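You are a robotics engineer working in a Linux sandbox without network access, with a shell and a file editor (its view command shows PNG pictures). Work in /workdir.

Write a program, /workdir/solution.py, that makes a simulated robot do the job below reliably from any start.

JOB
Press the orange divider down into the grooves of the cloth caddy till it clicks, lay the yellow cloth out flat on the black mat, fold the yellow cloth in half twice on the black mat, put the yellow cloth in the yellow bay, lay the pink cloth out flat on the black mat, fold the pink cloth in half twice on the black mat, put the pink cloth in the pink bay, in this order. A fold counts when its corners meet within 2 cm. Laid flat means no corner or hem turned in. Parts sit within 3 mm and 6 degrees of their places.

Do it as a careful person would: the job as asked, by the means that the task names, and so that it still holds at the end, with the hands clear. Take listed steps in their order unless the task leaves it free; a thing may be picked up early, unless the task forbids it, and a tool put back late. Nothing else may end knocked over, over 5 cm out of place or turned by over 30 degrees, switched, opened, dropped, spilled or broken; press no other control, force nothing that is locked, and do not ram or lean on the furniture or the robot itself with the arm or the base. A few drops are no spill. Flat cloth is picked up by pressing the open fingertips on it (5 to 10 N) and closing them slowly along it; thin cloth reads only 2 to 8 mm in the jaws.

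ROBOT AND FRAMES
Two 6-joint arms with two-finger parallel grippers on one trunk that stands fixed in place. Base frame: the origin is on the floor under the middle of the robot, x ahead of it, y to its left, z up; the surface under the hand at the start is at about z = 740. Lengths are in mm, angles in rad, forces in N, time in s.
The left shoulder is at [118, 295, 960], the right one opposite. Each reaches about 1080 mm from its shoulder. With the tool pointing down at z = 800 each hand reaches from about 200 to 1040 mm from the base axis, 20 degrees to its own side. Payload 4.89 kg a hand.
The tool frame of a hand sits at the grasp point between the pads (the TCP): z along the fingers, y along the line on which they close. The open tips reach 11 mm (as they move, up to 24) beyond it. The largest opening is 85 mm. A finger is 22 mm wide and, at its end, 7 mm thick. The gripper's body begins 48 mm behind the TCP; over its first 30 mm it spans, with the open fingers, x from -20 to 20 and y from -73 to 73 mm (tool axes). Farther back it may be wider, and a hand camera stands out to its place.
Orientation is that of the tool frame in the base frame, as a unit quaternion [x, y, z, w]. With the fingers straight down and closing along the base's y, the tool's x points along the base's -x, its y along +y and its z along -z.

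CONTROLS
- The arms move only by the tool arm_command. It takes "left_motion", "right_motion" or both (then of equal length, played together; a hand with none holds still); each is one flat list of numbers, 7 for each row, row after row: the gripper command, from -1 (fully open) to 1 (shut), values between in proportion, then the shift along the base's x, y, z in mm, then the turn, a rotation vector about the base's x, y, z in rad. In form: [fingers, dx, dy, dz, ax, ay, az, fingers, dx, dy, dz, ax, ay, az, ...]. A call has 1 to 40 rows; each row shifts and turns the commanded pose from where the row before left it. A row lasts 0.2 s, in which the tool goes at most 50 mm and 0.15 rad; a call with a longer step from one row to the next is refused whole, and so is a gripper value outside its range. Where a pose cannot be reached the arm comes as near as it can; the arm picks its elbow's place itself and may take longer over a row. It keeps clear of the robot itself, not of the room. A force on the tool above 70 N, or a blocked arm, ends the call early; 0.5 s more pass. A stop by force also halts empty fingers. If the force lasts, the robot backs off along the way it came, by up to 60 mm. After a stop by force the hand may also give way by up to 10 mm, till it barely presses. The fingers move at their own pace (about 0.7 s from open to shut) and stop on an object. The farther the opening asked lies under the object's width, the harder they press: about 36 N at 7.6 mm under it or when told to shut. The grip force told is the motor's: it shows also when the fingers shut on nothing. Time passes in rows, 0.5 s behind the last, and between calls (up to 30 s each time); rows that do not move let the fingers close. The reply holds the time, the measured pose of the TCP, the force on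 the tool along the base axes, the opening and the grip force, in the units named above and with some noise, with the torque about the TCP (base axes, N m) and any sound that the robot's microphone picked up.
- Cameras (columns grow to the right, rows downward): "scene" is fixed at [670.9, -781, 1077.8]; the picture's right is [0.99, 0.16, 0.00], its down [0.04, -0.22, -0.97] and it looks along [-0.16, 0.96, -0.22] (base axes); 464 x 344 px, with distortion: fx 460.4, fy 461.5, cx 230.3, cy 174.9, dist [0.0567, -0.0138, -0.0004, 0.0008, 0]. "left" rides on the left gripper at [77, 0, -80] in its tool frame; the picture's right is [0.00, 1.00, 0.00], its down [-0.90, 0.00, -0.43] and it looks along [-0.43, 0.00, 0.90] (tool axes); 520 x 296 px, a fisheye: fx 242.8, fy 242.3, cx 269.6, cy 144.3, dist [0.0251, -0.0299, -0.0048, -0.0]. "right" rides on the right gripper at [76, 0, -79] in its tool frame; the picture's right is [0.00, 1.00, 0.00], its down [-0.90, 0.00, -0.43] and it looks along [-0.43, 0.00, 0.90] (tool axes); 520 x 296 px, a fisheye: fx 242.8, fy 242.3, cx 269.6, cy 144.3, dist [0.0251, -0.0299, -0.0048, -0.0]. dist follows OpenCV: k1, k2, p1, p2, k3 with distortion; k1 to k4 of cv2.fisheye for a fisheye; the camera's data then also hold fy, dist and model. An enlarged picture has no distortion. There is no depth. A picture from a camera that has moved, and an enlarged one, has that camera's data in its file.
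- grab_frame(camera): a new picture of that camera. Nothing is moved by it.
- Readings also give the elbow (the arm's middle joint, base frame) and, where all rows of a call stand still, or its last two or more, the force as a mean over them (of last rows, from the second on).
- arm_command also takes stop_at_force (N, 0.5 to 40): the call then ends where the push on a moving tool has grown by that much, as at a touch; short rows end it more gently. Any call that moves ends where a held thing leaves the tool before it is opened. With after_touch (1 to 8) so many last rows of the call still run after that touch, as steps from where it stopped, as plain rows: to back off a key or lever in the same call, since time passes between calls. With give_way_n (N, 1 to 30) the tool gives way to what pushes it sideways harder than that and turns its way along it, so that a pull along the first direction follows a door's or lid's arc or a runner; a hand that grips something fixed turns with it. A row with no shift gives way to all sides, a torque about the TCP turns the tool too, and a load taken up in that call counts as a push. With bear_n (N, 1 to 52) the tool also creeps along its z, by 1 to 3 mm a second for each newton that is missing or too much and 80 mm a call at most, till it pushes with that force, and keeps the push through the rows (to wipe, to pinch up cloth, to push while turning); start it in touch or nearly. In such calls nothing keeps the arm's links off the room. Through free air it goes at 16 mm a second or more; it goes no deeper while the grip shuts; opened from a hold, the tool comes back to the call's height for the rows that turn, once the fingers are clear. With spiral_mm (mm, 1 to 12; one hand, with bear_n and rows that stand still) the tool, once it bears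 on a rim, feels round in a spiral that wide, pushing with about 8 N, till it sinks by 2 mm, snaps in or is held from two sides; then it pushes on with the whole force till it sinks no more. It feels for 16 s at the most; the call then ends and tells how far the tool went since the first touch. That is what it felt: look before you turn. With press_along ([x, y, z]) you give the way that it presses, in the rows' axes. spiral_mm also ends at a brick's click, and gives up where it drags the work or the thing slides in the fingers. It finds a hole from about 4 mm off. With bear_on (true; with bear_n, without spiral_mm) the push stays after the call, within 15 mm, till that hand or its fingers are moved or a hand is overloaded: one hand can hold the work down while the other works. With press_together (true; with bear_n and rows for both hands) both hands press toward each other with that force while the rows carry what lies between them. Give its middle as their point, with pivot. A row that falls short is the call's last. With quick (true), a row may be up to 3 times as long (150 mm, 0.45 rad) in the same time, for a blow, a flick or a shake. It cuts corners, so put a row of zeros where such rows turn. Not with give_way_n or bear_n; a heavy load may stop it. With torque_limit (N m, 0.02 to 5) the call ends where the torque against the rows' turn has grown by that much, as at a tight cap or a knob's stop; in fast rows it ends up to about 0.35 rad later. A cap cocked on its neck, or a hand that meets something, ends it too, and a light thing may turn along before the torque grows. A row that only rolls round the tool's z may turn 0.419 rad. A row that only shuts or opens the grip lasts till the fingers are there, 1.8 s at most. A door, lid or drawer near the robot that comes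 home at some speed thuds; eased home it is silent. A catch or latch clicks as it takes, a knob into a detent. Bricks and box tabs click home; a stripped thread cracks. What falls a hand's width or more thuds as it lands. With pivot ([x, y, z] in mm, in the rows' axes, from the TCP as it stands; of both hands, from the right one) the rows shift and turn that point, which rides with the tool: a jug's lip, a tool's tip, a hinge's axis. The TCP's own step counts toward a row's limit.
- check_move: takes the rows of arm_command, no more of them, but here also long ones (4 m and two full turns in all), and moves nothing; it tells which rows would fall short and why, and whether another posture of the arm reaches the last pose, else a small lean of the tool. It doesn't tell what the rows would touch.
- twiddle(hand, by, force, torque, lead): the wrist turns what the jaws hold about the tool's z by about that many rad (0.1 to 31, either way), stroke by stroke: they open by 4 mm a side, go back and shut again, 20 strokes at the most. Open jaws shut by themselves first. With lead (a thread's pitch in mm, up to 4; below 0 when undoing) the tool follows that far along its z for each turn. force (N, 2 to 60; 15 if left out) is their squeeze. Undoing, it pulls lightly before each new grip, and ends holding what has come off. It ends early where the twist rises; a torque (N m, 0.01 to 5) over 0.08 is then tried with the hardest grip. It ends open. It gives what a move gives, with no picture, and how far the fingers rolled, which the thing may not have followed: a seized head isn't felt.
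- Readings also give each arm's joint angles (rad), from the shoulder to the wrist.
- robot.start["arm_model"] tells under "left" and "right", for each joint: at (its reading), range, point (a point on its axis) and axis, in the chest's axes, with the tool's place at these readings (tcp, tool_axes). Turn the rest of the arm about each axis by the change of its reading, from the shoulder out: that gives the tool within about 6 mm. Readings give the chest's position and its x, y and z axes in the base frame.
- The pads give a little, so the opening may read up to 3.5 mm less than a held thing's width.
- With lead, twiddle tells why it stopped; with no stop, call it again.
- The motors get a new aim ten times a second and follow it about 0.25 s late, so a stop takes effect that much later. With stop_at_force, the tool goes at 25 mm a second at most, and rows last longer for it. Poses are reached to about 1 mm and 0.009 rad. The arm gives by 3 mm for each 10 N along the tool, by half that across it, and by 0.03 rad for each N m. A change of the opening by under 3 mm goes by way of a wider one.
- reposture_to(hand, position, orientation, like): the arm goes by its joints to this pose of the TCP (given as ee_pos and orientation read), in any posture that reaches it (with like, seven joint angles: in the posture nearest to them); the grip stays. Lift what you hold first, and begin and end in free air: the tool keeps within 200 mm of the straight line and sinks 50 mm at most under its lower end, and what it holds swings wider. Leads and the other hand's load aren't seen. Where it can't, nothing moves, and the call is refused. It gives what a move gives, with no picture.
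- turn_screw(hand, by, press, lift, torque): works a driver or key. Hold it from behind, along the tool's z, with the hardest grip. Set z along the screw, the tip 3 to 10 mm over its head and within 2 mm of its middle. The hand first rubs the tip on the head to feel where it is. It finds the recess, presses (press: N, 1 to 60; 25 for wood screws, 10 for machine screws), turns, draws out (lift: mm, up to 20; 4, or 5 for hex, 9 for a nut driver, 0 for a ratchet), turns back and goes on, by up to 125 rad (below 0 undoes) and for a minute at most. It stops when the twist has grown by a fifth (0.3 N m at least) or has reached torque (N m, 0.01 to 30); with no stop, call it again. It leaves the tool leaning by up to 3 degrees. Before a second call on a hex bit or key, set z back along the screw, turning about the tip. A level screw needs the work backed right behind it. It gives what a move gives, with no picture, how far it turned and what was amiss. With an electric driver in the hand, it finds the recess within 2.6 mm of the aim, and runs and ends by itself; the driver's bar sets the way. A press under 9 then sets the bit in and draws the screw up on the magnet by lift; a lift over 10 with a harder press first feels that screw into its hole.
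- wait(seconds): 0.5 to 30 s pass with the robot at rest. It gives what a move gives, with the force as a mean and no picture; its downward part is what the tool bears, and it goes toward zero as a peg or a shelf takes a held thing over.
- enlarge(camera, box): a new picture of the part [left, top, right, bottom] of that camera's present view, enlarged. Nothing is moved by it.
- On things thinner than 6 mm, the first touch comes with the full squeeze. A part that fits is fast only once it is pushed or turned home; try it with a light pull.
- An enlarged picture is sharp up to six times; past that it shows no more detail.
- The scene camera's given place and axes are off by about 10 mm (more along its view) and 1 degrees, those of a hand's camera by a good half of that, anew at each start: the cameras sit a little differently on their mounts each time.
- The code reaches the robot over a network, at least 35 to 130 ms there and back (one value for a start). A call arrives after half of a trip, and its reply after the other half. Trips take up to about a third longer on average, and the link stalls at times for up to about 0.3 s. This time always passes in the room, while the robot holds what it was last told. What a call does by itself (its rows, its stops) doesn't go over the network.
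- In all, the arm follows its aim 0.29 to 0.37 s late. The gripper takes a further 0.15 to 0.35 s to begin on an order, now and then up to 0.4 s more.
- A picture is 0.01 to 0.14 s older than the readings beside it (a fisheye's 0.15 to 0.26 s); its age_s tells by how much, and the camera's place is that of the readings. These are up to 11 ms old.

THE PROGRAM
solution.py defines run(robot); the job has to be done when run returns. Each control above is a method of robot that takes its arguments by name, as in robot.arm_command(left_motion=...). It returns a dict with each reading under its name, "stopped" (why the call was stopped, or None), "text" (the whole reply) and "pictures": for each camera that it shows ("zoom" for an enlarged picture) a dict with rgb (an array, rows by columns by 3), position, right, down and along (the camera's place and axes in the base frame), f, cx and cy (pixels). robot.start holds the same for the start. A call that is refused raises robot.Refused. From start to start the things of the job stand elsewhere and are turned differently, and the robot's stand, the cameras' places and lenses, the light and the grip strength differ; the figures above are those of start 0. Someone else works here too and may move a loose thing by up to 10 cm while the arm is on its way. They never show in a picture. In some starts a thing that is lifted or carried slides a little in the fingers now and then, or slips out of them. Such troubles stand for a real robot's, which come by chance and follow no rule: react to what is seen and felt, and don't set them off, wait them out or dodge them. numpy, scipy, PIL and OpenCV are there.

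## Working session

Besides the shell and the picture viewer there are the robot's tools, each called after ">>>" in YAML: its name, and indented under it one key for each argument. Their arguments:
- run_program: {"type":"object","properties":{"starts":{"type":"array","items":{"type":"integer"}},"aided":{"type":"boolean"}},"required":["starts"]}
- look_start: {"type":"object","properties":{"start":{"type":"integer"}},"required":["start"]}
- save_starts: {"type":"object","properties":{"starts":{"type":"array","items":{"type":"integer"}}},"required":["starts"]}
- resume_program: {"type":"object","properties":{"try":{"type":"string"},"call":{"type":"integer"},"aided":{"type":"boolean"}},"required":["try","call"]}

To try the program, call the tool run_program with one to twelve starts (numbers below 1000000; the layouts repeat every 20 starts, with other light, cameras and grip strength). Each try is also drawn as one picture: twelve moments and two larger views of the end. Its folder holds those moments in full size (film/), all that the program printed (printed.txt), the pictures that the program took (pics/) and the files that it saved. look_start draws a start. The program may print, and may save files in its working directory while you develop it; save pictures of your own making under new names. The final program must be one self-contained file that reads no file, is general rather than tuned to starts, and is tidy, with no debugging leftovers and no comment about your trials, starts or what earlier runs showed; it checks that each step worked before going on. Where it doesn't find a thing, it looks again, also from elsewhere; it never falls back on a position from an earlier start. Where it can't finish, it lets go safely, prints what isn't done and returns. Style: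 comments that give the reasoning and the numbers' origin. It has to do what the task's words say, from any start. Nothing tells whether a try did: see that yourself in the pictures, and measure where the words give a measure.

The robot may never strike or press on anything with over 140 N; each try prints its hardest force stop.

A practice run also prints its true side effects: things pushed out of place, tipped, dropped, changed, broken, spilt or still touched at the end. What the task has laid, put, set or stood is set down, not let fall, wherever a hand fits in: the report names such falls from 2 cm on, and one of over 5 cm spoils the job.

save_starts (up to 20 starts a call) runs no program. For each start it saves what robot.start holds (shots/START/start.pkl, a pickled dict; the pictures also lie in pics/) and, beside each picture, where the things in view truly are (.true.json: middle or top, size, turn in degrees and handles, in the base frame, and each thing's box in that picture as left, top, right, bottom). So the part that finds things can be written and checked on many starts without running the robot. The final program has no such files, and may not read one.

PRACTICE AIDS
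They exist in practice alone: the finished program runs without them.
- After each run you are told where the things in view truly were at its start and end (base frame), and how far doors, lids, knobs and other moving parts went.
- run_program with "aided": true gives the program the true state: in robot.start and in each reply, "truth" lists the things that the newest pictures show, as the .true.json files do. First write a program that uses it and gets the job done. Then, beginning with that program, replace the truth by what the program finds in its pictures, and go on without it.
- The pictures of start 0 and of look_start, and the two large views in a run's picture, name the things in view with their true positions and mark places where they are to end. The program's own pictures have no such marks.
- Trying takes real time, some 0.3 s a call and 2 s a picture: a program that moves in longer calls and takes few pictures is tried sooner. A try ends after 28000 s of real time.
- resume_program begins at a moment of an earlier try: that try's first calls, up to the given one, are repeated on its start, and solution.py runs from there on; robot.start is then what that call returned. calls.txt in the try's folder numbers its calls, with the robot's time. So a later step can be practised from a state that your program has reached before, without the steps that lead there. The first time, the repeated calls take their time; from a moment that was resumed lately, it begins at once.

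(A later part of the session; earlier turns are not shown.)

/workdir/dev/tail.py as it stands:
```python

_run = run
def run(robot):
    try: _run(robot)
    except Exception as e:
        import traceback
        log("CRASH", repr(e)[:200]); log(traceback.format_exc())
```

```bash
cd /workdir/dev; python3 ana.py 049 all f2:c bay:QKTHc; grep -h "RESULT f[12]" ../runs/049*/log.txt | awk '{printf "%s:%s ", $2, $3}'
```

```text
503 Q22K0.85T5H1cy 3.7/3.5 5.2 fan 8 f2=17 released=26 bay=17
503 Q18K0.6T12H-1.5cp 3.7/2.6 4.6 fan 8 f2=15 released=23 bay=20
520 Q18K0.85T5H1cy 3.5/3.3 3.9 4.7 fan 20 20 f2=19 sq=18 released=41 bay=27
520 Q22K0.6T12H-1.5cp 3.4/3.8 6.3 6.3 fan 25 12 f2=25 sq=13 released=19 bay=12
521 Q22K0.85T12H-1.5cy 2.7/2.4 2.9/2.5 2.4/4.0 2.5/4.2 1.6/3.2 fan TROUBLE the hems of the yellow cloth do not come up together TROUBLE the yellow cloth will not lie flat
522 Q18K0.6T12H1cy 4.5/3.4 3.6 fan 19 f2=19 released=19 bay=11
522 Q22K0.85T5H-1.5cp 4.4/4.2 5.6 fan 11 f2=13 released=9 bay=6
524 Q22K0.6T12H-1.5cy 4.1/3.2 4.3 fan 9 f2=18 released=20 bay=15
524 Q18K0.85T5H1cp 3.5/3.5 4.7 fan 11 f2=15 released=24 bay=8
525 Q22K0.6T5H1cy 3.6/3.0 6.3 fan 18 f2=18 released=25 bay=17
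525 Q18K0.85T12H-1.5cp 4.5/5.2 4.1 fan 17 f2=17 released=29 bay=32
526 Q18K0.6T5H-1.5cy 3.2/3.4 3.8 fan 12 f2=15 released=17 bay=13
526 Q22K0.85T12H1cp 4.1/4.8 6.2 fan 14 f2=14 released=18 bay=11
527 Q18K0.85T5H-1.5cy 4.5/3.4 3.8 3.9 fan 22 14 f2=20 sq=14 released=24 bay=12
527 Q22K0.6T12H1cp 4.5/3.2 5.8 fan 15 f2=19 released=13 bay=8
528 Q18K0.85T12H-1.5cy 4.7/3.5 4.3 fan 8 f2=12 released=27 bay=14
528 Q22K0.6T5H1cp 5.0/3.7 5.4 7.4 fan 20 62 f2=19 sq=11 released=12 TROUBLE a corner has slipped out of the jaws TROUBLE the pink cloth will not lie flat
529 Q22K0.85T12H1cy 5.0/3.6 3.9 6.0 fan 23 69 f2=21 sq=17 released=24 bay=11
529 Q18K0.6T5H-1.5cp 3.4/3.6 5.5 fan 7 f2=11 released=16 bay=7
530 Q18K0.6T12H1cy 3.9/4.2 4.7 fan 20 f2=18 released=21 bay=17
530 Q22K0.85T5H-1.5cp 4.1/4.0 6.6 fan 16 f2=14 released=29 bay=18
531 Q22K0.6T5H-1.5cy 3.5/3.6 4.8 fan 19 f2=18 released=25 bay=13
531 Q18K0.85T12H1cp 3.6/4.0 4.5 fan 18 f2=18 released=267 TROUBLE the pink cloth hangs over the rim
f2 cp 11 [-4.   7.5  1.   2.2  0.5  3.   3.8 -6.8  4.  -1.8  0.   6. ] S 16.5 [17, 18, 19, 19, 25]
f2 cy 11 [-4.5  8.5  1.   2.5  0.5  2.   3.8 -7.5  3.  -2.2 -1.   6. ] S 18.0 [18, 19, 19, 20, 21]
bay Q18 10 [ 1.6  5.7  1.  -0.4 -1.7  4.  -0.7 -3.5  7.5  1.1  2.  11. ] S 16.2 [14, 17, 20, 27, 32]
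bay Q22 10 [ 1.6  4.4  1.   1.4 -0.9  4.5 -2.7 -5.7  6.5  0.   1.5  9. ] S 12.7 [13, 15, 17, 17, 18]
bay K0.6 10 [ 0.9  7.2  1.   0.5 -2.7  3.5 -2.5 -4.8  5.5  0.6  2.5  8.5] S 13.2 [13, 15, 17, 17, 20]
bay K0.85 10 [ 3.4  3.7  1.5  1.2 -0.3  5.5 -1.9 -3.5  7.5 -0.4  0.8 10. ] S 15.7 [14, 17, 18, 27, 32]
bay T12 10 [ 1.1  2.8  1.5  1.  -1.5  3.5 -2.7 -4.2  7.   0.6  3.1  9. ] S 15.0 [14, 15, 17, 20, 32]
bay T5 10 [ 1.9  6.5  1.   0.2 -1.7  5.  -2.1 -4.6  7.   0.2 -0.2 10. ] S 13.9 [13, 17, 17, 18, 27]
bay H-1.5 11 [ 0.9  6.9  1.   0.5 -1.6  3.  -1.8 -4.1  7.   1.1  0.5  9. ] S 14.7 [14, 15, 18, 20, 32]
bay H1 9 [ 1.6  4.1  1.   0.9 -1.8  5.  -2.7 -4.4  7.   0.2  3.   9. ] S 14.2 [11, 17, 17, 17, 27]
bay cp 9 [ 2.3  1.6  5.   0.9 -0.7  5.  -2.7 -2.7  7.   0.2  2.1 11. ] S 13.6 [11, 12, 18, 20, 32]
bay cy 11 [ 0.9  7.4  1.   0.7 -2.3  3.  -1.8 -4.4  7.   1.1  0.5  9. ] S 15.2 [15, 17, 17, 17, 27]
f1:6 f2:12 f1:7 f2:14 f1:8 f2:15 f1:9 f2:14 f1:11 f1:7 f2:10 f1:7 f2:8 f1:6 f2:13 f1:6 f2:12 f1:8 f2:11 f1:7 f2:10 f1:6 f2:9 f1:5 f2:5 f1:7 f2:12 f1:8 f2:11 f1:7 f2:5 f1:6 f2:12 f1:5 f2:12 f1:6 f2:7 f1:7 f2:10 f1:7 f2:11 f1:7 f2:10 f1:5 f2:9 
```

```bash
cd /workdir/dev; ls; wc -l src/*.py; cat final.sh; cat mk.sh
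```

```text
ana.py
base.py
bays.sh
dbg.py
e1.py
e10.py
e11.py
e12.py
e13.py
e14.py
e15.py
e16.py
e17.py
e18.py
e19.py
e2.py
e20.py
e21.py
e22.py
e23.py
e24.py
e25.py
e26.py
e27.py
e28.py
e29.py
e3.py
e30.py
e31.py
e32.py
e33.py
e34.py
e35.py
e4.py
e5.py
e6.py
e7.py
e8.py
e9.py
ed.py
edit1.py
edit2.py
edit3.py
edit4.py
edit5.py
f.py
final.sh
full.py
g.py
good_046.py
h.py
hang.py
hdr.py
i.py
j.py
k.py
l.py
lib.py
m.png
m1.png
m2.py
mk.sh
mkx.py
mont.py
n.py
pick.py
res.sh
res2.sh
rs.py
src
src_old_0030
src_old_0215
src_old_0425
src_old_2330
starts0.png
starts1.png
starts2.png
starts3.png
starts4.png
sub.py
t1.py
t10.py
t11.py
t12.py
t13.py
t14.py
t15.py
t16.py
t17.py
t18.py
t2.py
t20.py
t21.py
t22.py
t3.py
t30.py
t31.py
t4.py
t40.py
t41.py
t42.py
t43.py
t44.py
t45.py
t46.py
t47.py
t5.py
t6.py
t7.py
t8.py
t9.py
tail.py
upick.py
x.py
x1.py
x2.py
x3.py
y.py
z.py
  255 src/a_motion.py
  147 src/b_camera.py
  188 src/c_survey.py
  103 src/d_bench.py
  213 src/e_divider.py
   90 src/f_outline.py
   67 src/g_pinch.py
   99 src/h_spread.py
  176 src/i_fold.py
  110 src/j_bay.py
 1448 total
#!/bin/bash
cd /workdir/dev; cat src/*.py > ../solution.py; python3 -m py_compile ../solution.py && python3 -m pyflakes ../solution.py 2>/dev/null; wc ../solution.py; date
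#!/bin/bash
# usage: mk.sh experiment.py  -> builds a development solution.py and lib.py
cd /workdir/dev
cat src/*.py dbg.py > lib.py
cat lib.py "$@" tail.py > ../solution.py
python3 -m py_compile ../solution.py && date
```

```bash
cd /workdir/dev; cat src/a_*.py src/b_*.py src/c_*.py
```

```text
"""Presses the divider into the cloth caddy, then spreads, folds and puts away the yellow and the pink cloth.

Everything is found in the pictures of the two hand cameras, which are first calibrated on the
outlines of the mat and the caddy. Sizes of things were measured from such pictures. Lengths are in
mm, angles in rad and forces in N; "ahead" is the base's x and "left" its y.
"""

import contextlib
import itertools
import math
from collections import namedtuple

import cv2
import numpy as np
from scipy import ndimage
from scipy.optimize import least_squares
from scipy.spatial.transform import Rotation

# ----------------------------------------------------------------------------------------------
# Geometry
# ----------------------------------------------------------------------------------------------

HANDS = ("left", "right")
UP = np.array([0.0, 0.0, 1.0])
WIDE_OPEN = 85.0
Pose = namedtuple("Pose", "p R")      # the TCP, and the tool's axes as the columns of a matrix


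class Trouble(Exception):
    """A step went wrong; the caller looks again and repeats it, or gives up."""


def keep_trying(step, tries, tidy_up=lambda: None):
    for tries_left in reversed(range(tries)):
        try:
            return step()
        except Trouble:
            tidy_up()
            if not tries_left:
                raise


def unit(v):
    return np.asarray(v, float) / (np.linalg.norm(v) + 1e-12)


def toward(angle):
    return np.array([math.cos(angle), math.sin(angle)])


def heading(v):
    return math.atan2(v[1], v[0])


def across(v):
    """The level vector v turned a quarter turn to the left."""
    return np.array([-v[1], v[0]], float)


def wrap(angle, period=2 * math.pi):
    return (angle + period / 2) % period - period / 2


def at_height(xy, z):
    xy = np.asarray(xy, float)[..., :2]
    return np.concatenate([xy, np.full(xy.shape[:-1] + (1,), float(z))], axis=-1)


def turn(vector):
    return Rotation.from_rotvec(vector).as_matrix()


def leaning(lean):
    """The turn that swings downward fingers toward the level vector lean, by its length in rad."""
    return turn([lean[1], -lean[0], 0.0])


def tool_axes(yaw, lean=(0.0, 0.0)):
    """Fingers down with the camera looking toward yaw and the jaws closing across it, then leant."""
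    return leaning(lean) @ turn(yaw * UP) @ np.diag([-1.0, 1.0, -1.0])


def raised(pose, by):
    return Pose(pose.p + by * UP, pose.R)


def tip_reach(opening):
    """How far the fingertips stand beyond the TCP.

    They swing on 57 mm links, from 11 mm when wide open to 24 mm when nearly shut."""
    sine = opening / 114.0 - 0.087
    return 11.0 + 53.7 * (math.sqrt(1 - sine * sine) - 0.7525)


def tip_pose(point, R, opening=0.0):
    """The pose that puts the middle of the fingertips over a point, their lowest edge at its height."""
    # A tip is 22 mm wide and 7 mm thick, so one of its edges hangs lower when the tool leans.
    droop = 11.0 * abs(R[2, 0]) + (opening / 2 + 7.0) * abs(R[2, 1])
    return Pose(np.asarray(point, float) + droop * UP - tip_reach(opening) * R[:, 2], R)


# ----------------------------------------------------------------------------------------------
# Arms
# ----------------------------------------------------------------------------------------------

class Arms:
    """Moves one or both hands through poses, and keeps the latest readings."""

    ROW_TIME, ROW_TURN, MOST_ROWS = 0.2, 0.14, 40       # just inside arm_command's limits

    def __init__(self, robot):
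        self.robot = robot
        self.reading = robot.start
        self.model = robot.start["arm_model"]
        self.chest = np.array(robot.start["chest position"], float)
        self.aim = {hand: self.pose(hand) for hand in HANDS}
        self.opening = {hand: WIDE_OPEN for hand in HANDS}
        self.felt = {hand: np.zeros(3) for hand in HANDS}       # the force during the last move
        self.heard = []
        self.at_rest = True

    def pose(self, hand):
        return Pose(np.array(self.reading[hand + "_ee_pos"], float),
                    Rotation.from_quat(self.reading[hand + "_orientation"]).as_matrix())

    def tip(self, hand):
        p, R = self.pose(hand)
        return p + tip_reach(self.width(hand)) * R[:, 2]

    def yaw(self, hand):
        return heading(-self.pose(hand).R[:, 0])

    def width(self, hand):
        return float(self.reading[hand + "_width"])

    def holds(self, hand):
        return self.opening[hand] == 0.0 and self.width(hand) > 0.8     # shut on nothing, the jaws read under 0.5 mm

    def force(self, hand):
        return np.array(self.reading.get(hand + "_mean force", self.reading[hand + "_ft_force"]), float)

    def shoulder(self, hand):
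        return self.chest + np.array(self.model[hand]["point"][0], float)

    def bearing(self, hand, point):
        """The heading from the arm's first axis to a point; the wrist rolls 2.7 rad either way of it."""
        return heading(np.asarray(point)[:2] - self.shoulder(hand)[:2])

    def slack(self, hand, pose):
        """How far the arm is from being stretched straight at a pose, in mm.

        Lengths from arm_model: upper arm 425, forearm 392, sideways offset 134, wrist link 100,
        and 242 from the wrist to the TCP."""
        fingers = pose.R[:, 2]
        wrist = pose.p - 242.0 * fingers - self.shoulder(hand)
        offset = math.asin(min(1.0, 134.0 / np.linalg.norm(wrist[:2])))
        ahead = toward(heading(wrist) + (offset if hand == "left" else -offset))
        link = unit(np.cross(fingers, at_height(across(ahead), 0)))
        return 817.0 - np.linalg.norm(wrist - 100.0 * link)

    def play(self, rows, **options):
        """Sends rows, given as {hand: [(opening, shift, turn), ...]}; returns why it stopped, or None."""
        count = len(next(iter(rows.values())))
        for first in range(0, count, self.MOST_ROWS):
            motions = {}
            for hand, its_rows in rows.items():
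                flat = []
                for opening, shift, spin in its_rows[first:first + self.MOST_ROWS]:
                    flat += [1 - 2 * opening / WIDE_OPEN, *shift, *spin]
                    self.aim[hand] = Pose(self.aim[hand].p + shift, turn(spin) @ self.aim[hand].R)
                    self.opening[hand] = opening
                motions[hand + "_motion"] = [float(value) for value in flat]
            self.at_rest = False
            try:
                self._keep(self.robot.arm_command(**motions, **options))
                stopped = self.reading["stopped"]
                self.felt = {hand: self.force(hand) for hand in HANDS}
            except self.robot.Refused as refusal:
                raise Trouble(f"a move was refused ({refusal})") from None
            finally:
                self._recover_aims(rows, 0.0 if options else 2.0)
            if stopped:
                return stopped
        return None

    def settle(self):
        """Waits out the arm's lag and a picture's age, so that the next picture matches the readings."""
        if not self.at_rest:
            self._keep(self.robot.wait(seconds=0.6))
            self.at_rest = True

    def _keep(self, reading):
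        self.reading = reading
        if reading.get("heard"):
            self.heard.append(str(reading["heard"]))

    def _recover_aims(self, hands, tolerance):
        # Rows are steps from the commanded pose. Where the robot has changed that by itself, it is
        # found again from the pose at rest and the arm's give: 0.3 mm/N along the tool, half across.
        def astray(hand):
            return np.linalg.norm(self.pose(hand).p - self.aim[hand].p) > tolerance or twisted(hand)

        def twisted(hand):
            return Rotation.from_matrix(self.pose(hand).R @ self.aim[hand].R.T).magnitude() > 0.02

        if any(astray(hand) for hand in hands):
            self.settle()
        for hand in filter(astray, hands):
            (p, R), force = self.pose(hand), self.force(hand)
            if np.linalg.norm(force) > 3.0:                 # below that it is sensor noise
                p = p - R @ (np.array([0.15, 0.15, 0.3]) * (R.T @ force))
            self.aim[hand] = Pose(p, R if twisted(hand) else self.aim[hand].R)

    def rows_through(self, paths, speed, opening=None):
        """Rows that take the hands through their lists of poses in step with each other."""
        rows = {hand: [] for hand in paths}
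        here = {hand: self.aim[hand] for hand in paths}
        for goals in zip(*paths.values()):
            legs = {hand: (goal.p - here[hand].p, Rotation.from_matrix(goal.R @ here[hand].R.T).as_rotvec())
                    for hand, goal in zip(paths, goals)}
            count = max(max(1, math.ceil(np.linalg.norm(shift) / (speed * self.ROW_TIME)),
                            math.ceil(np.linalg.norm(spin) / self.ROW_TURN)) for shift, spin in legs.values())
            for hand, (shift, spin) in legs.items():
                jaws = self.opening[hand] if opening is None else opening
                rows[hand] += [(jaws, shift / count, spin / count)] * count
            here = dict(zip(paths, goals))
        return rows

    def follow(self, paths, speed=220.0, opening=None):
        """Moves through {hand: [pose, ...]} at speed mm/s and makes sure that the hands got there."""
        for _ in range(2):
            stopped = self.play(self.rows_through(paths, speed, opening))
            if stopped:
                raise Trouble(stopped)
            paths = {hand: path[-1:] for hand, path in paths.items()}
            short = [hand for hand, path in paths.items() if np.linalg.norm(self.pose(hand).p - path[0].p) > 8.0]
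            if not short:
                return
            if np.linalg.norm(self.felt[short[0]]) > 8.0:
                break
        raise Trouble(f"the {short[0]} hand fell short of its goal")

    def go(self, goals, speed=220.0, opening=None):
        self.follow({hand: [goal] for hand, goal in goals.items()}, speed, opening)

    def go_exactly(self, goals, speed=220.0, opening=None):
        """Also takes out the millimetre or two by which the arm misses a pose."""
        self.go(goals, speed, opening)
        self._recover_aims(goals, 0.0)
        self.go(goals)

    def stand(self, hands, openings, **options):
        """Rows that move the fingers alone, through a list of openings."""
        zero = np.zeros(3)
        return self.play({hand: [(opening, zero, zero) for opening in openings] for hand in hands}, **options)


# ----------------------------------------------------------------------------------------------
# Cameras
# ----------------------------------------------------------------------------------------------

def told_axes(picture):
    return np.column_stack([picture[name] for name in ("right", "down", "along")])


class View:
    """A picture from a hand camera, with the geometry to go between its pixels and the base frame."""

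    def __init__(self, picture, mount, tool, opening):
        self.picture, self.tool, self.opening = picture, tool, opening
        self.rgb = picture["rgb"]
        self.focal = np.array([picture["f"], picture.get("fy", picture["f"])], float)
        self.centre = np.array([picture["cx"], picture["cy"]], float)
        self.remount(mount)

    def remount(self, mount):
        """mount holds the way from the TCP to the camera (mm) and its twist (rad), in its told axes."""
        self.mount, told = mount, told_axes(self.picture)
        self.place = self.tool.p + told @ mount[:3]
        self.axes = told @ turn(mount[3:])

    def pixels(self, points):
        local = (np.asarray(points, float) - self.place) @ self.axes
        side, depth = local[..., :2], local[..., 2:]
        if self.picture.get("model") != "fisheye":
            return self.centre + self.focal * side / np.maximum(depth, 1e-3)
        radius = np.linalg.norm(side, axis=-1, keepdims=True) + 1e-9
        angle = np.minimum(np.arctan2(radius, depth), 1.3)      # the lens law turns back beyond its rim
        law = 1 + sum(k * angle ** (2 * n + 2) for n, k in enumerate(self.picture["dist"]))
        return self.centre + self.focal * side * angle * law / radius

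    def rays(self, pixels):
        """Lines of sight of an enlarged picture, which has no distortion."""
        return at_height((np.asarray(pixels, float) - self.centre) / self.focal, 1.0) @ self.axes.T

    def on_plane(self, pixels, z):
        rays = self.rays(pixels)
        return (self.place + rays * (z - self.place[2]) / rays[..., 2:])[..., :2]

    def unblocked(self):
        """The pixels that show the room rather than this hand's own gripper or the lens's rim."""
        free = np.ones(self.rgb.shape[:2], np.uint8)
        half, tip = self.opening / 2, tip_reach(self.opening)
        # Boxes in the tool frame, a few mm larger than the fingers, their links and the body.
        boxes = [((-42, 42), (-45, 45), (-75, -42))]
        for side in (-1, 1):
            boxes.append(((-16, 16), (side * (half - 5), side * (half + 20)), (-30, tip + 5)))
            boxes.append(((-25, 25), (side * (half - 15), side * 80), (-75, tip - 32)))
        for box in boxes:
            corners = np.array(list(itertools.product(*(np.linspace(*span, 3) for span in box))))
            outline = np.clip(self.pixels(self.tool.p + corners @ self.tool.R.T), -9999, 9999)
            cv2.fillConvexPoly(free, cv2.convexHull(outline.astype(np.int32)), 0)
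        if self.picture.get("model") == "fisheye":
            rows, columns = np.indices(free.shape)
            free[np.hypot(columns - self.centre[0], rows - self.centre[1]) > self.focal[0]] = 0
        return free > 0


class Plan:
    """A view redrawn as a map of a level plane: columns run along x and rows along y."""

    def __init__(self, view, z, middle, half, cell=1.0):
        self.view, self.z, self.cell = view, z, cell
        self.origin = np.asarray(middle, float)[:2] - half
        count = int(2 * half / cell) + 1
        cells = np.stack(np.meshgrid(np.arange(count), np.arange(count)), axis=-1)
        source = view.pixels(at_height(self.points(cells), z)).astype(np.float32)
        self.rgb = cv2.remap(view.rgb, source, None, cv2.INTER_LINEAR)
        self.seen = cv2.remap(view.unblocked().astype(np.uint8) * 255, source, None, cv2.INTER_LINEAR) == 255

    def points(self, cells):
        return self.origin + self.cell * np.asarray(cells, float)

    def cells(self, points):
        return (np.asarray(points, float)[..., :2] - self.origin) / self.cell

    def sample(self, image, points):
        return sample(image, self.cells(points))


def sample(image, pixels):
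    """An image's values between its pixels; zero outside it."""
    pixels = np.asarray(pixels, float)
    flat = pixels.reshape(-1, 2)
    values = ndimage.map_coordinates(np.asarray(image, np.float32), [flat[:, 1], flat[:, 0]], order=1)
    return values.reshape(pixels.shape[:-1])


class Eyes:
    """Takes pictures with the hand cameras."""

    # The open fingers hide the picture's lower part; the middle of the rest lies 13 degrees
    # from the fingers' direction, so an upright hand looks down at that slant.
    SLANT = math.radians(13)

    def __init__(self, robot, arms):
        self.robot, self.arms = robot, arms
        self.mount, self.first = {}, {}
        for hand in HANDS:
            picture = robot.grab_frame(camera=hand)["pictures"][hand]
            way = told_axes(picture).T @ (picture["position"] - arms.pose(hand).p)
            self.mount[hand] = np.concatenate([way, np.zeros(3)])
            self.first[hand] = self._view(hand, picture)

    def _view(self, hand, picture):
        return View(picture, self.mount[hand], self.arms.pose(hand), self.arms.width(hand))

    def wide(self, hand):
        self.arms.settle()
        return self._view(hand, self.robot.grab_frame(camera=hand)["pictures"][hand])

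    def expected(self, hand, tool):
        """The geometry of the whole fisheye view as it would be from a tool pose."""
        first = self.first[hand]
        swing = tool.R @ first.tool.R.T
        picture = dict(first.picture, **{name: swing @ first.picture[name] for name in ("right", "down", "along")})
        return View(picture, self.mount[hand], tool, self.arms.width(hand))

    def close_up(self, hand, points):
        """An enlarged picture that takes in the given points."""
        self.arms.settle()
        whole = self.expected(hand, self.arms.pose(hand))
        pixels = whole.pixels(points)
        size = np.array(whole.rgb.shape[1::-1])
        # The enlarged picture is square and takes its scale from the box's width.
        side = np.minimum(max(np.ptp(pixels, axis=0).max(), 80), size)
        low = np.clip((pixels.min(axis=0) + pixels.max(axis=0) - side) / 2, 0, size - side)
        reply = self.robot.enlarge(camera=hand, box=[int(value) for value in (*low, *(low + side))])
        return self._view(hand, reply["pictures"]["zoom"])

    def pose_to_see(self, hand, point, yaw, distance, slant=SLANT):
        """The tool pose whose camera sees a point from that far, looking toward yaw and down at a slant."""
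        R = tool_axes(yaw, (slant - self.SLANT) * toward(yaw))
        sight = at_height(math.sin(slant) * toward(yaw), -math.cos(slant))
        first = self.first[hand]
        return Pose(point - distance * sight - R @ first.tool.R.T @ (first.place - first.tool.p), R)


def square(middle, half, yaw=0.0):
    """The corners of a level square or rectangle, anticlockwise."""
    corners = np.array([[-1, -1], [1, -1], [1, 1], [-1, 1]]) * half
    return np.asarray(middle, float)[:2] + corners @ np.array([toward(yaw), across(toward(yaw))])


# ----------------------------------------------------------------------------------------------
# Colours, the mat and the caddy
# ----------------------------------------------------------------------------------------------

TABLE_GUESS = 740.0     # from the task's words; the calibration measures it
CLOTHS = ("yellow", "pink")
# Lowest and highest hue (degrees) and least saturation, once the table is made neutral grey.
# Bare wood has nearly the hue of the yellow, but a saturation of only 0.5; the orange plate
# pales to 0.4 where it is seen at a grazing angle.
COLOURS = {"yellow": (34, 58, 0.55), "pink": (-38, 2, 0.22), "orange": (13, 29, 0.35)}
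# Where bright light clips the red channel, a hue drifts away from red and the colour pales.
OVEREXPOSED = {"yellow": (40, 64, 0.52), "pink": (-64, -8, 0.1), "orange": (13, 52, 0.28)}
Rectangle = namedtuple("Rectangle", "middle half yaw")


def neutral_colour(view):
    """The camera's colour cast. Most of what lies before the robot is white, grey or black."""
    plan = Plan(view, TABLE_GUESS, view.tool.p, 350, 5)
    rgb = plan.rgb[plan.seen].astype(float)
    rgb = rgb[(rgb.max(axis=1) < 250) & (rgb.min(axis=1) > 25)]
    return np.median(rgb / rgb.mean(axis=1, keepdims=True), axis=0)


def balanced(rgb, neutral):
    """Takes out the cast. All channels are cut off at one level, so that overexposed white stays white."""
    return cv2.GaussianBlur(np.minimum(rgb / neutral, 255 / neutral.max()).astype(np.float32), (0, 0), 0.6)


def colour_mask(rgb, neutral, colour):
    def within(lowest, highest, least):
        return ((hue - lowest) % 360 < highest - lowest) & (saturation > least) & (value > 20)

    hue, saturation, value = cv2.split(cv2.cvtColor(balanced(rgb, neutral), cv2.COLOR_RGB2HSV))
    return within(*COLOURS[colour]) | within(*OVEREXPOSED[colour]) & (rgb[..., 0] > 248)


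def colourfulness(rgb, neutral):
    return np.ptp(balanced(rgb, neutral), axis=2)


def blobs(mask, least):
    """The connected parts of a mask that have at least so many pixels, the largest first."""
    count, labels, stats, _ = cv2.connectedComponentsWithStats(mask.astype(np.uint8))
    sizes = stats[:, cv2.CC_STAT_AREA]
    return [labels == n for n in sorted(range(1, count), key=lambda n: -sizes[n]) if sizes[n] >= least]


def box_round(plan, mask):
    """The smallest rectangle round a mask, and the share of it that the mask fills."""
    middle, size, degrees = cv2.minAreaRect(np.argwhere(mask)[:, ::-1].astype(np.float32))
    size = np.array(size) + 1
    return Rectangle(plan.points(middle), size * plan.cell / 2, math.radians(degrees)), mask.sum() / size.prod()


def whole_table(view, z=TABLE_GUESS):
    return Plan(view, z, view.tool.p[:2] + [150, 0], 650, 3.0)


def spot_mat(view, neutral):
    """The black mat, roughly: a dark grey rectangle with room for a spread cloth."""
    plan = whole_table(view)
    _, saturation, value = cv2.split(cv2.cvtColor(balanced(plan.rgb, neutral), cv2.COLOR_RGB2HSV))
    dark = plan.seen & (saturation < 0.2) & (value < 0.5 * np.percentile(value[plan.seen], 75))
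    # Opening cuts off the narrow shadows that may join it.
    for blob in blobs(cv2.morphologyEx(dark.astype(np.uint8), cv2.MORPH_OPEN, np.ones((15, 15))), 9000):
        box, fill = box_round(plan, blob)
        if fill > 0.85 and 160 < box.half.min() and box.half.max() < 260:
            return box
    return None


def spot_floors(view, neutral, colour):
    """What may be a bay's floor: an evenly coloured square, unlike a wrinkled cloth."""
    plan = whole_table(view)
    value = balanced(plan.rgb, neutral).max(axis=2)
    for blob in blobs(colour_mask(plan.rgb, neutral, colour) & plan.seen, 1500):
        box, fill = box_round(plan, blob)
        inner = value[ndimage.binary_erosion(blob, iterations=4)]
        if fill > 0.88 and 55 < box.half.min() and box.half.max() < 100 and inner.std() < 0.08 * inner.mean():
            yield box


def spot_bays(view, neutral):
    """The empty caddy, roughly: a yellow and a pink floor side by side."""
    for yellow, pink in itertools.product(*(spot_floors(view, neutral, colour) for colour in CLOTHS)):
        if abs(np.linalg.norm(yellow.middle - pink.middle) - 2 * Caddy.PATCH_OFFSET) < 30:
            return Caddy((yellow.middle + pink.middle) / 2, heading(yellow.middle - pink.middle))
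    return None


class Caddy:
    """Where the caddy stands. Its axis points from the pink bay to the yellow one; the grooves lie across its middle."""

    HALF = np.array([198.0, 99.0])      # outside, along and across the axis
    FLOOR, RIM = 4.0, 40.0              # heights over the table
    BAY_OFFSET, BAY_HALF = 98.0, 94.0   # from the caddy's middle to a bay's middle; half a bay's inside
    PATCH_OFFSET, PATCH_HALF = 100.0, 80.0      # the same for the coloured patch on a bay's floor

    def __init__(self, middle, yaw):
        self.middle, self.yaw = np.asarray(middle, float), yaw

    def outward(self, colour):
        return toward(self.yaw) * (1 if colour == "yellow" else -1)

    def bay(self, colour):
        return self.middle + self.BAY_OFFSET * self.outward(colour)

    def moved_to(self, colour, floor):
        """The caddy shifted, and turned as little as may be, so that a bay's floor lies on a square."""
        turned = Caddy(self.middle, self.yaw + wrap(floor.yaw - self.yaw, math.pi / 2))
        return Caddy(floor.middle - self.PATCH_OFFSET * turned.outward(colour), turned.yaw)


def edge_pixels(view, image, box, z, search):
    """For each side of a level rectangle, the pixels near it where the image rises most going inward."""
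    corners, free = square(*box), view.unblocked()
    offsets = np.arange(-search, search + 0.01, 0.2)
    sides = []
    for start, end in zip(corners, np.roll(corners, -1, axis=0)):
        inward = across(unit(end - start))
        stations = start + np.linspace(0.06, 0.94, 45)[:, None] * (end - start)
        scans = view.pixels(at_height(stations[:, None] + offsets[:, None] * inward, z))
        rise = ndimage.gaussian_filter1d(sample(image, scans), 4, axis=1, order=1, mode="nearest")
        good = (sample(free, scans).min(axis=1) > 0.99) & (rise.max(axis=1) > 0.8)
        sides.append(scans[np.arange(len(scans)), rise.argmax(axis=1)][good])
    return sides


def edge_errors(view, sides, box, z):
    """How far those pixels, laid on the plane, miss the rectangle's sides, in mm."""
    corners = square(*box)
    return np.concatenate([(view.on_plane(pixels, z) - start) @ across(unit(end - start))
                           for pixels, start, end in zip(sides, corners, np.roll(corners, -1, axis=0))])


def fit_edges(views, images, layout, guess, z, calibrate):
    """Fits the level rectangles that layout(values) gives to their edges in views of one camera.

    With calibrate the camera's mount is fitted too: only the true one makes the edges fall in the
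    same place from every side and distance. Returns the values and the mount."""
    def misses(values):
        for view in views:
            view.remount(values[count:] if calibrate else told)
        return np.concatenate([edge_errors(view, sides, box, z) for view, found in zip(views, edges)
                               for sides, box in zip(found, layout(values))])

    def errors(values):
        # The task puts the mount within about 6 mm and 0.01 rad of the told one.
        return np.concatenate([misses(values), 0.3 * (views[0].mount - told) / np.repeat([6.0, 0.01], 3)])

    count, told = len(guess), views[0].mount
    values = np.concatenate([guess, told if calibrate else []])
    # First as wide as an uncalibrated camera may be off, then narrowly and deaf to stray edges.
    for search, loss in ((19.0, "soft_l1"), (6.0, "cauchy"), (3.0, "cauchy")):
        edges = [[edge_pixels(view, image, box, z, search) for box in layout(values)]
                 for view, image in zip(views, images)]
        if len(misses(values)) < 60 * len(views):
            raise Trouble("too little of the outline is in sight")
        values = least_squares(errors, values, loss=loss, f_scale=search / 5, x_scale="jac", max_nfev=60).x
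        typical = np.percentile(np.abs(misses(values)), 80)
    if typical > 1.2:
        raise Trouble("the outline does not fit")
    return values[:count], views[0].mount


def fit_mat(views, mat, table):
    """The mat's exact place and the camera's mount, from views of the bare mat from several sides."""
    def layout(values):
        return [Rectangle(values[:2], values[2:4], values[4])]

    images = [-view.rgb.mean(axis=2) for view in views]
    values, mount = fit_edges(views, images, layout, [*mat.middle, *mat.half, mat.yaw], table, True)
    return layout(values)[0], mount


def fit_caddy(views, neutral, caddy, table, empty=CLOTHS):
    """The caddy's exact place from its empty bays' floors; from three views or more also the camera's mount."""
    def layout(values):
        placed, scale = Caddy(values[:2], values[2]), values[3]
        return [Rectangle(placed.middle + scale * Caddy.PATCH_OFFSET * placed.outward(colour),
                          scale * Caddy.PATCH_HALF, placed.yaw) for colour in empty]

    images = [colourfulness(view.rgb, neutral) for view in views]
    values, mount = fit_edges(views, images, layout, [*caddy.middle, caddy.yaw, 1.0], table + Caddy.FLOOR,
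                              len(views) >= 3)
    return Caddy(values[:2], values[2]), mount
```

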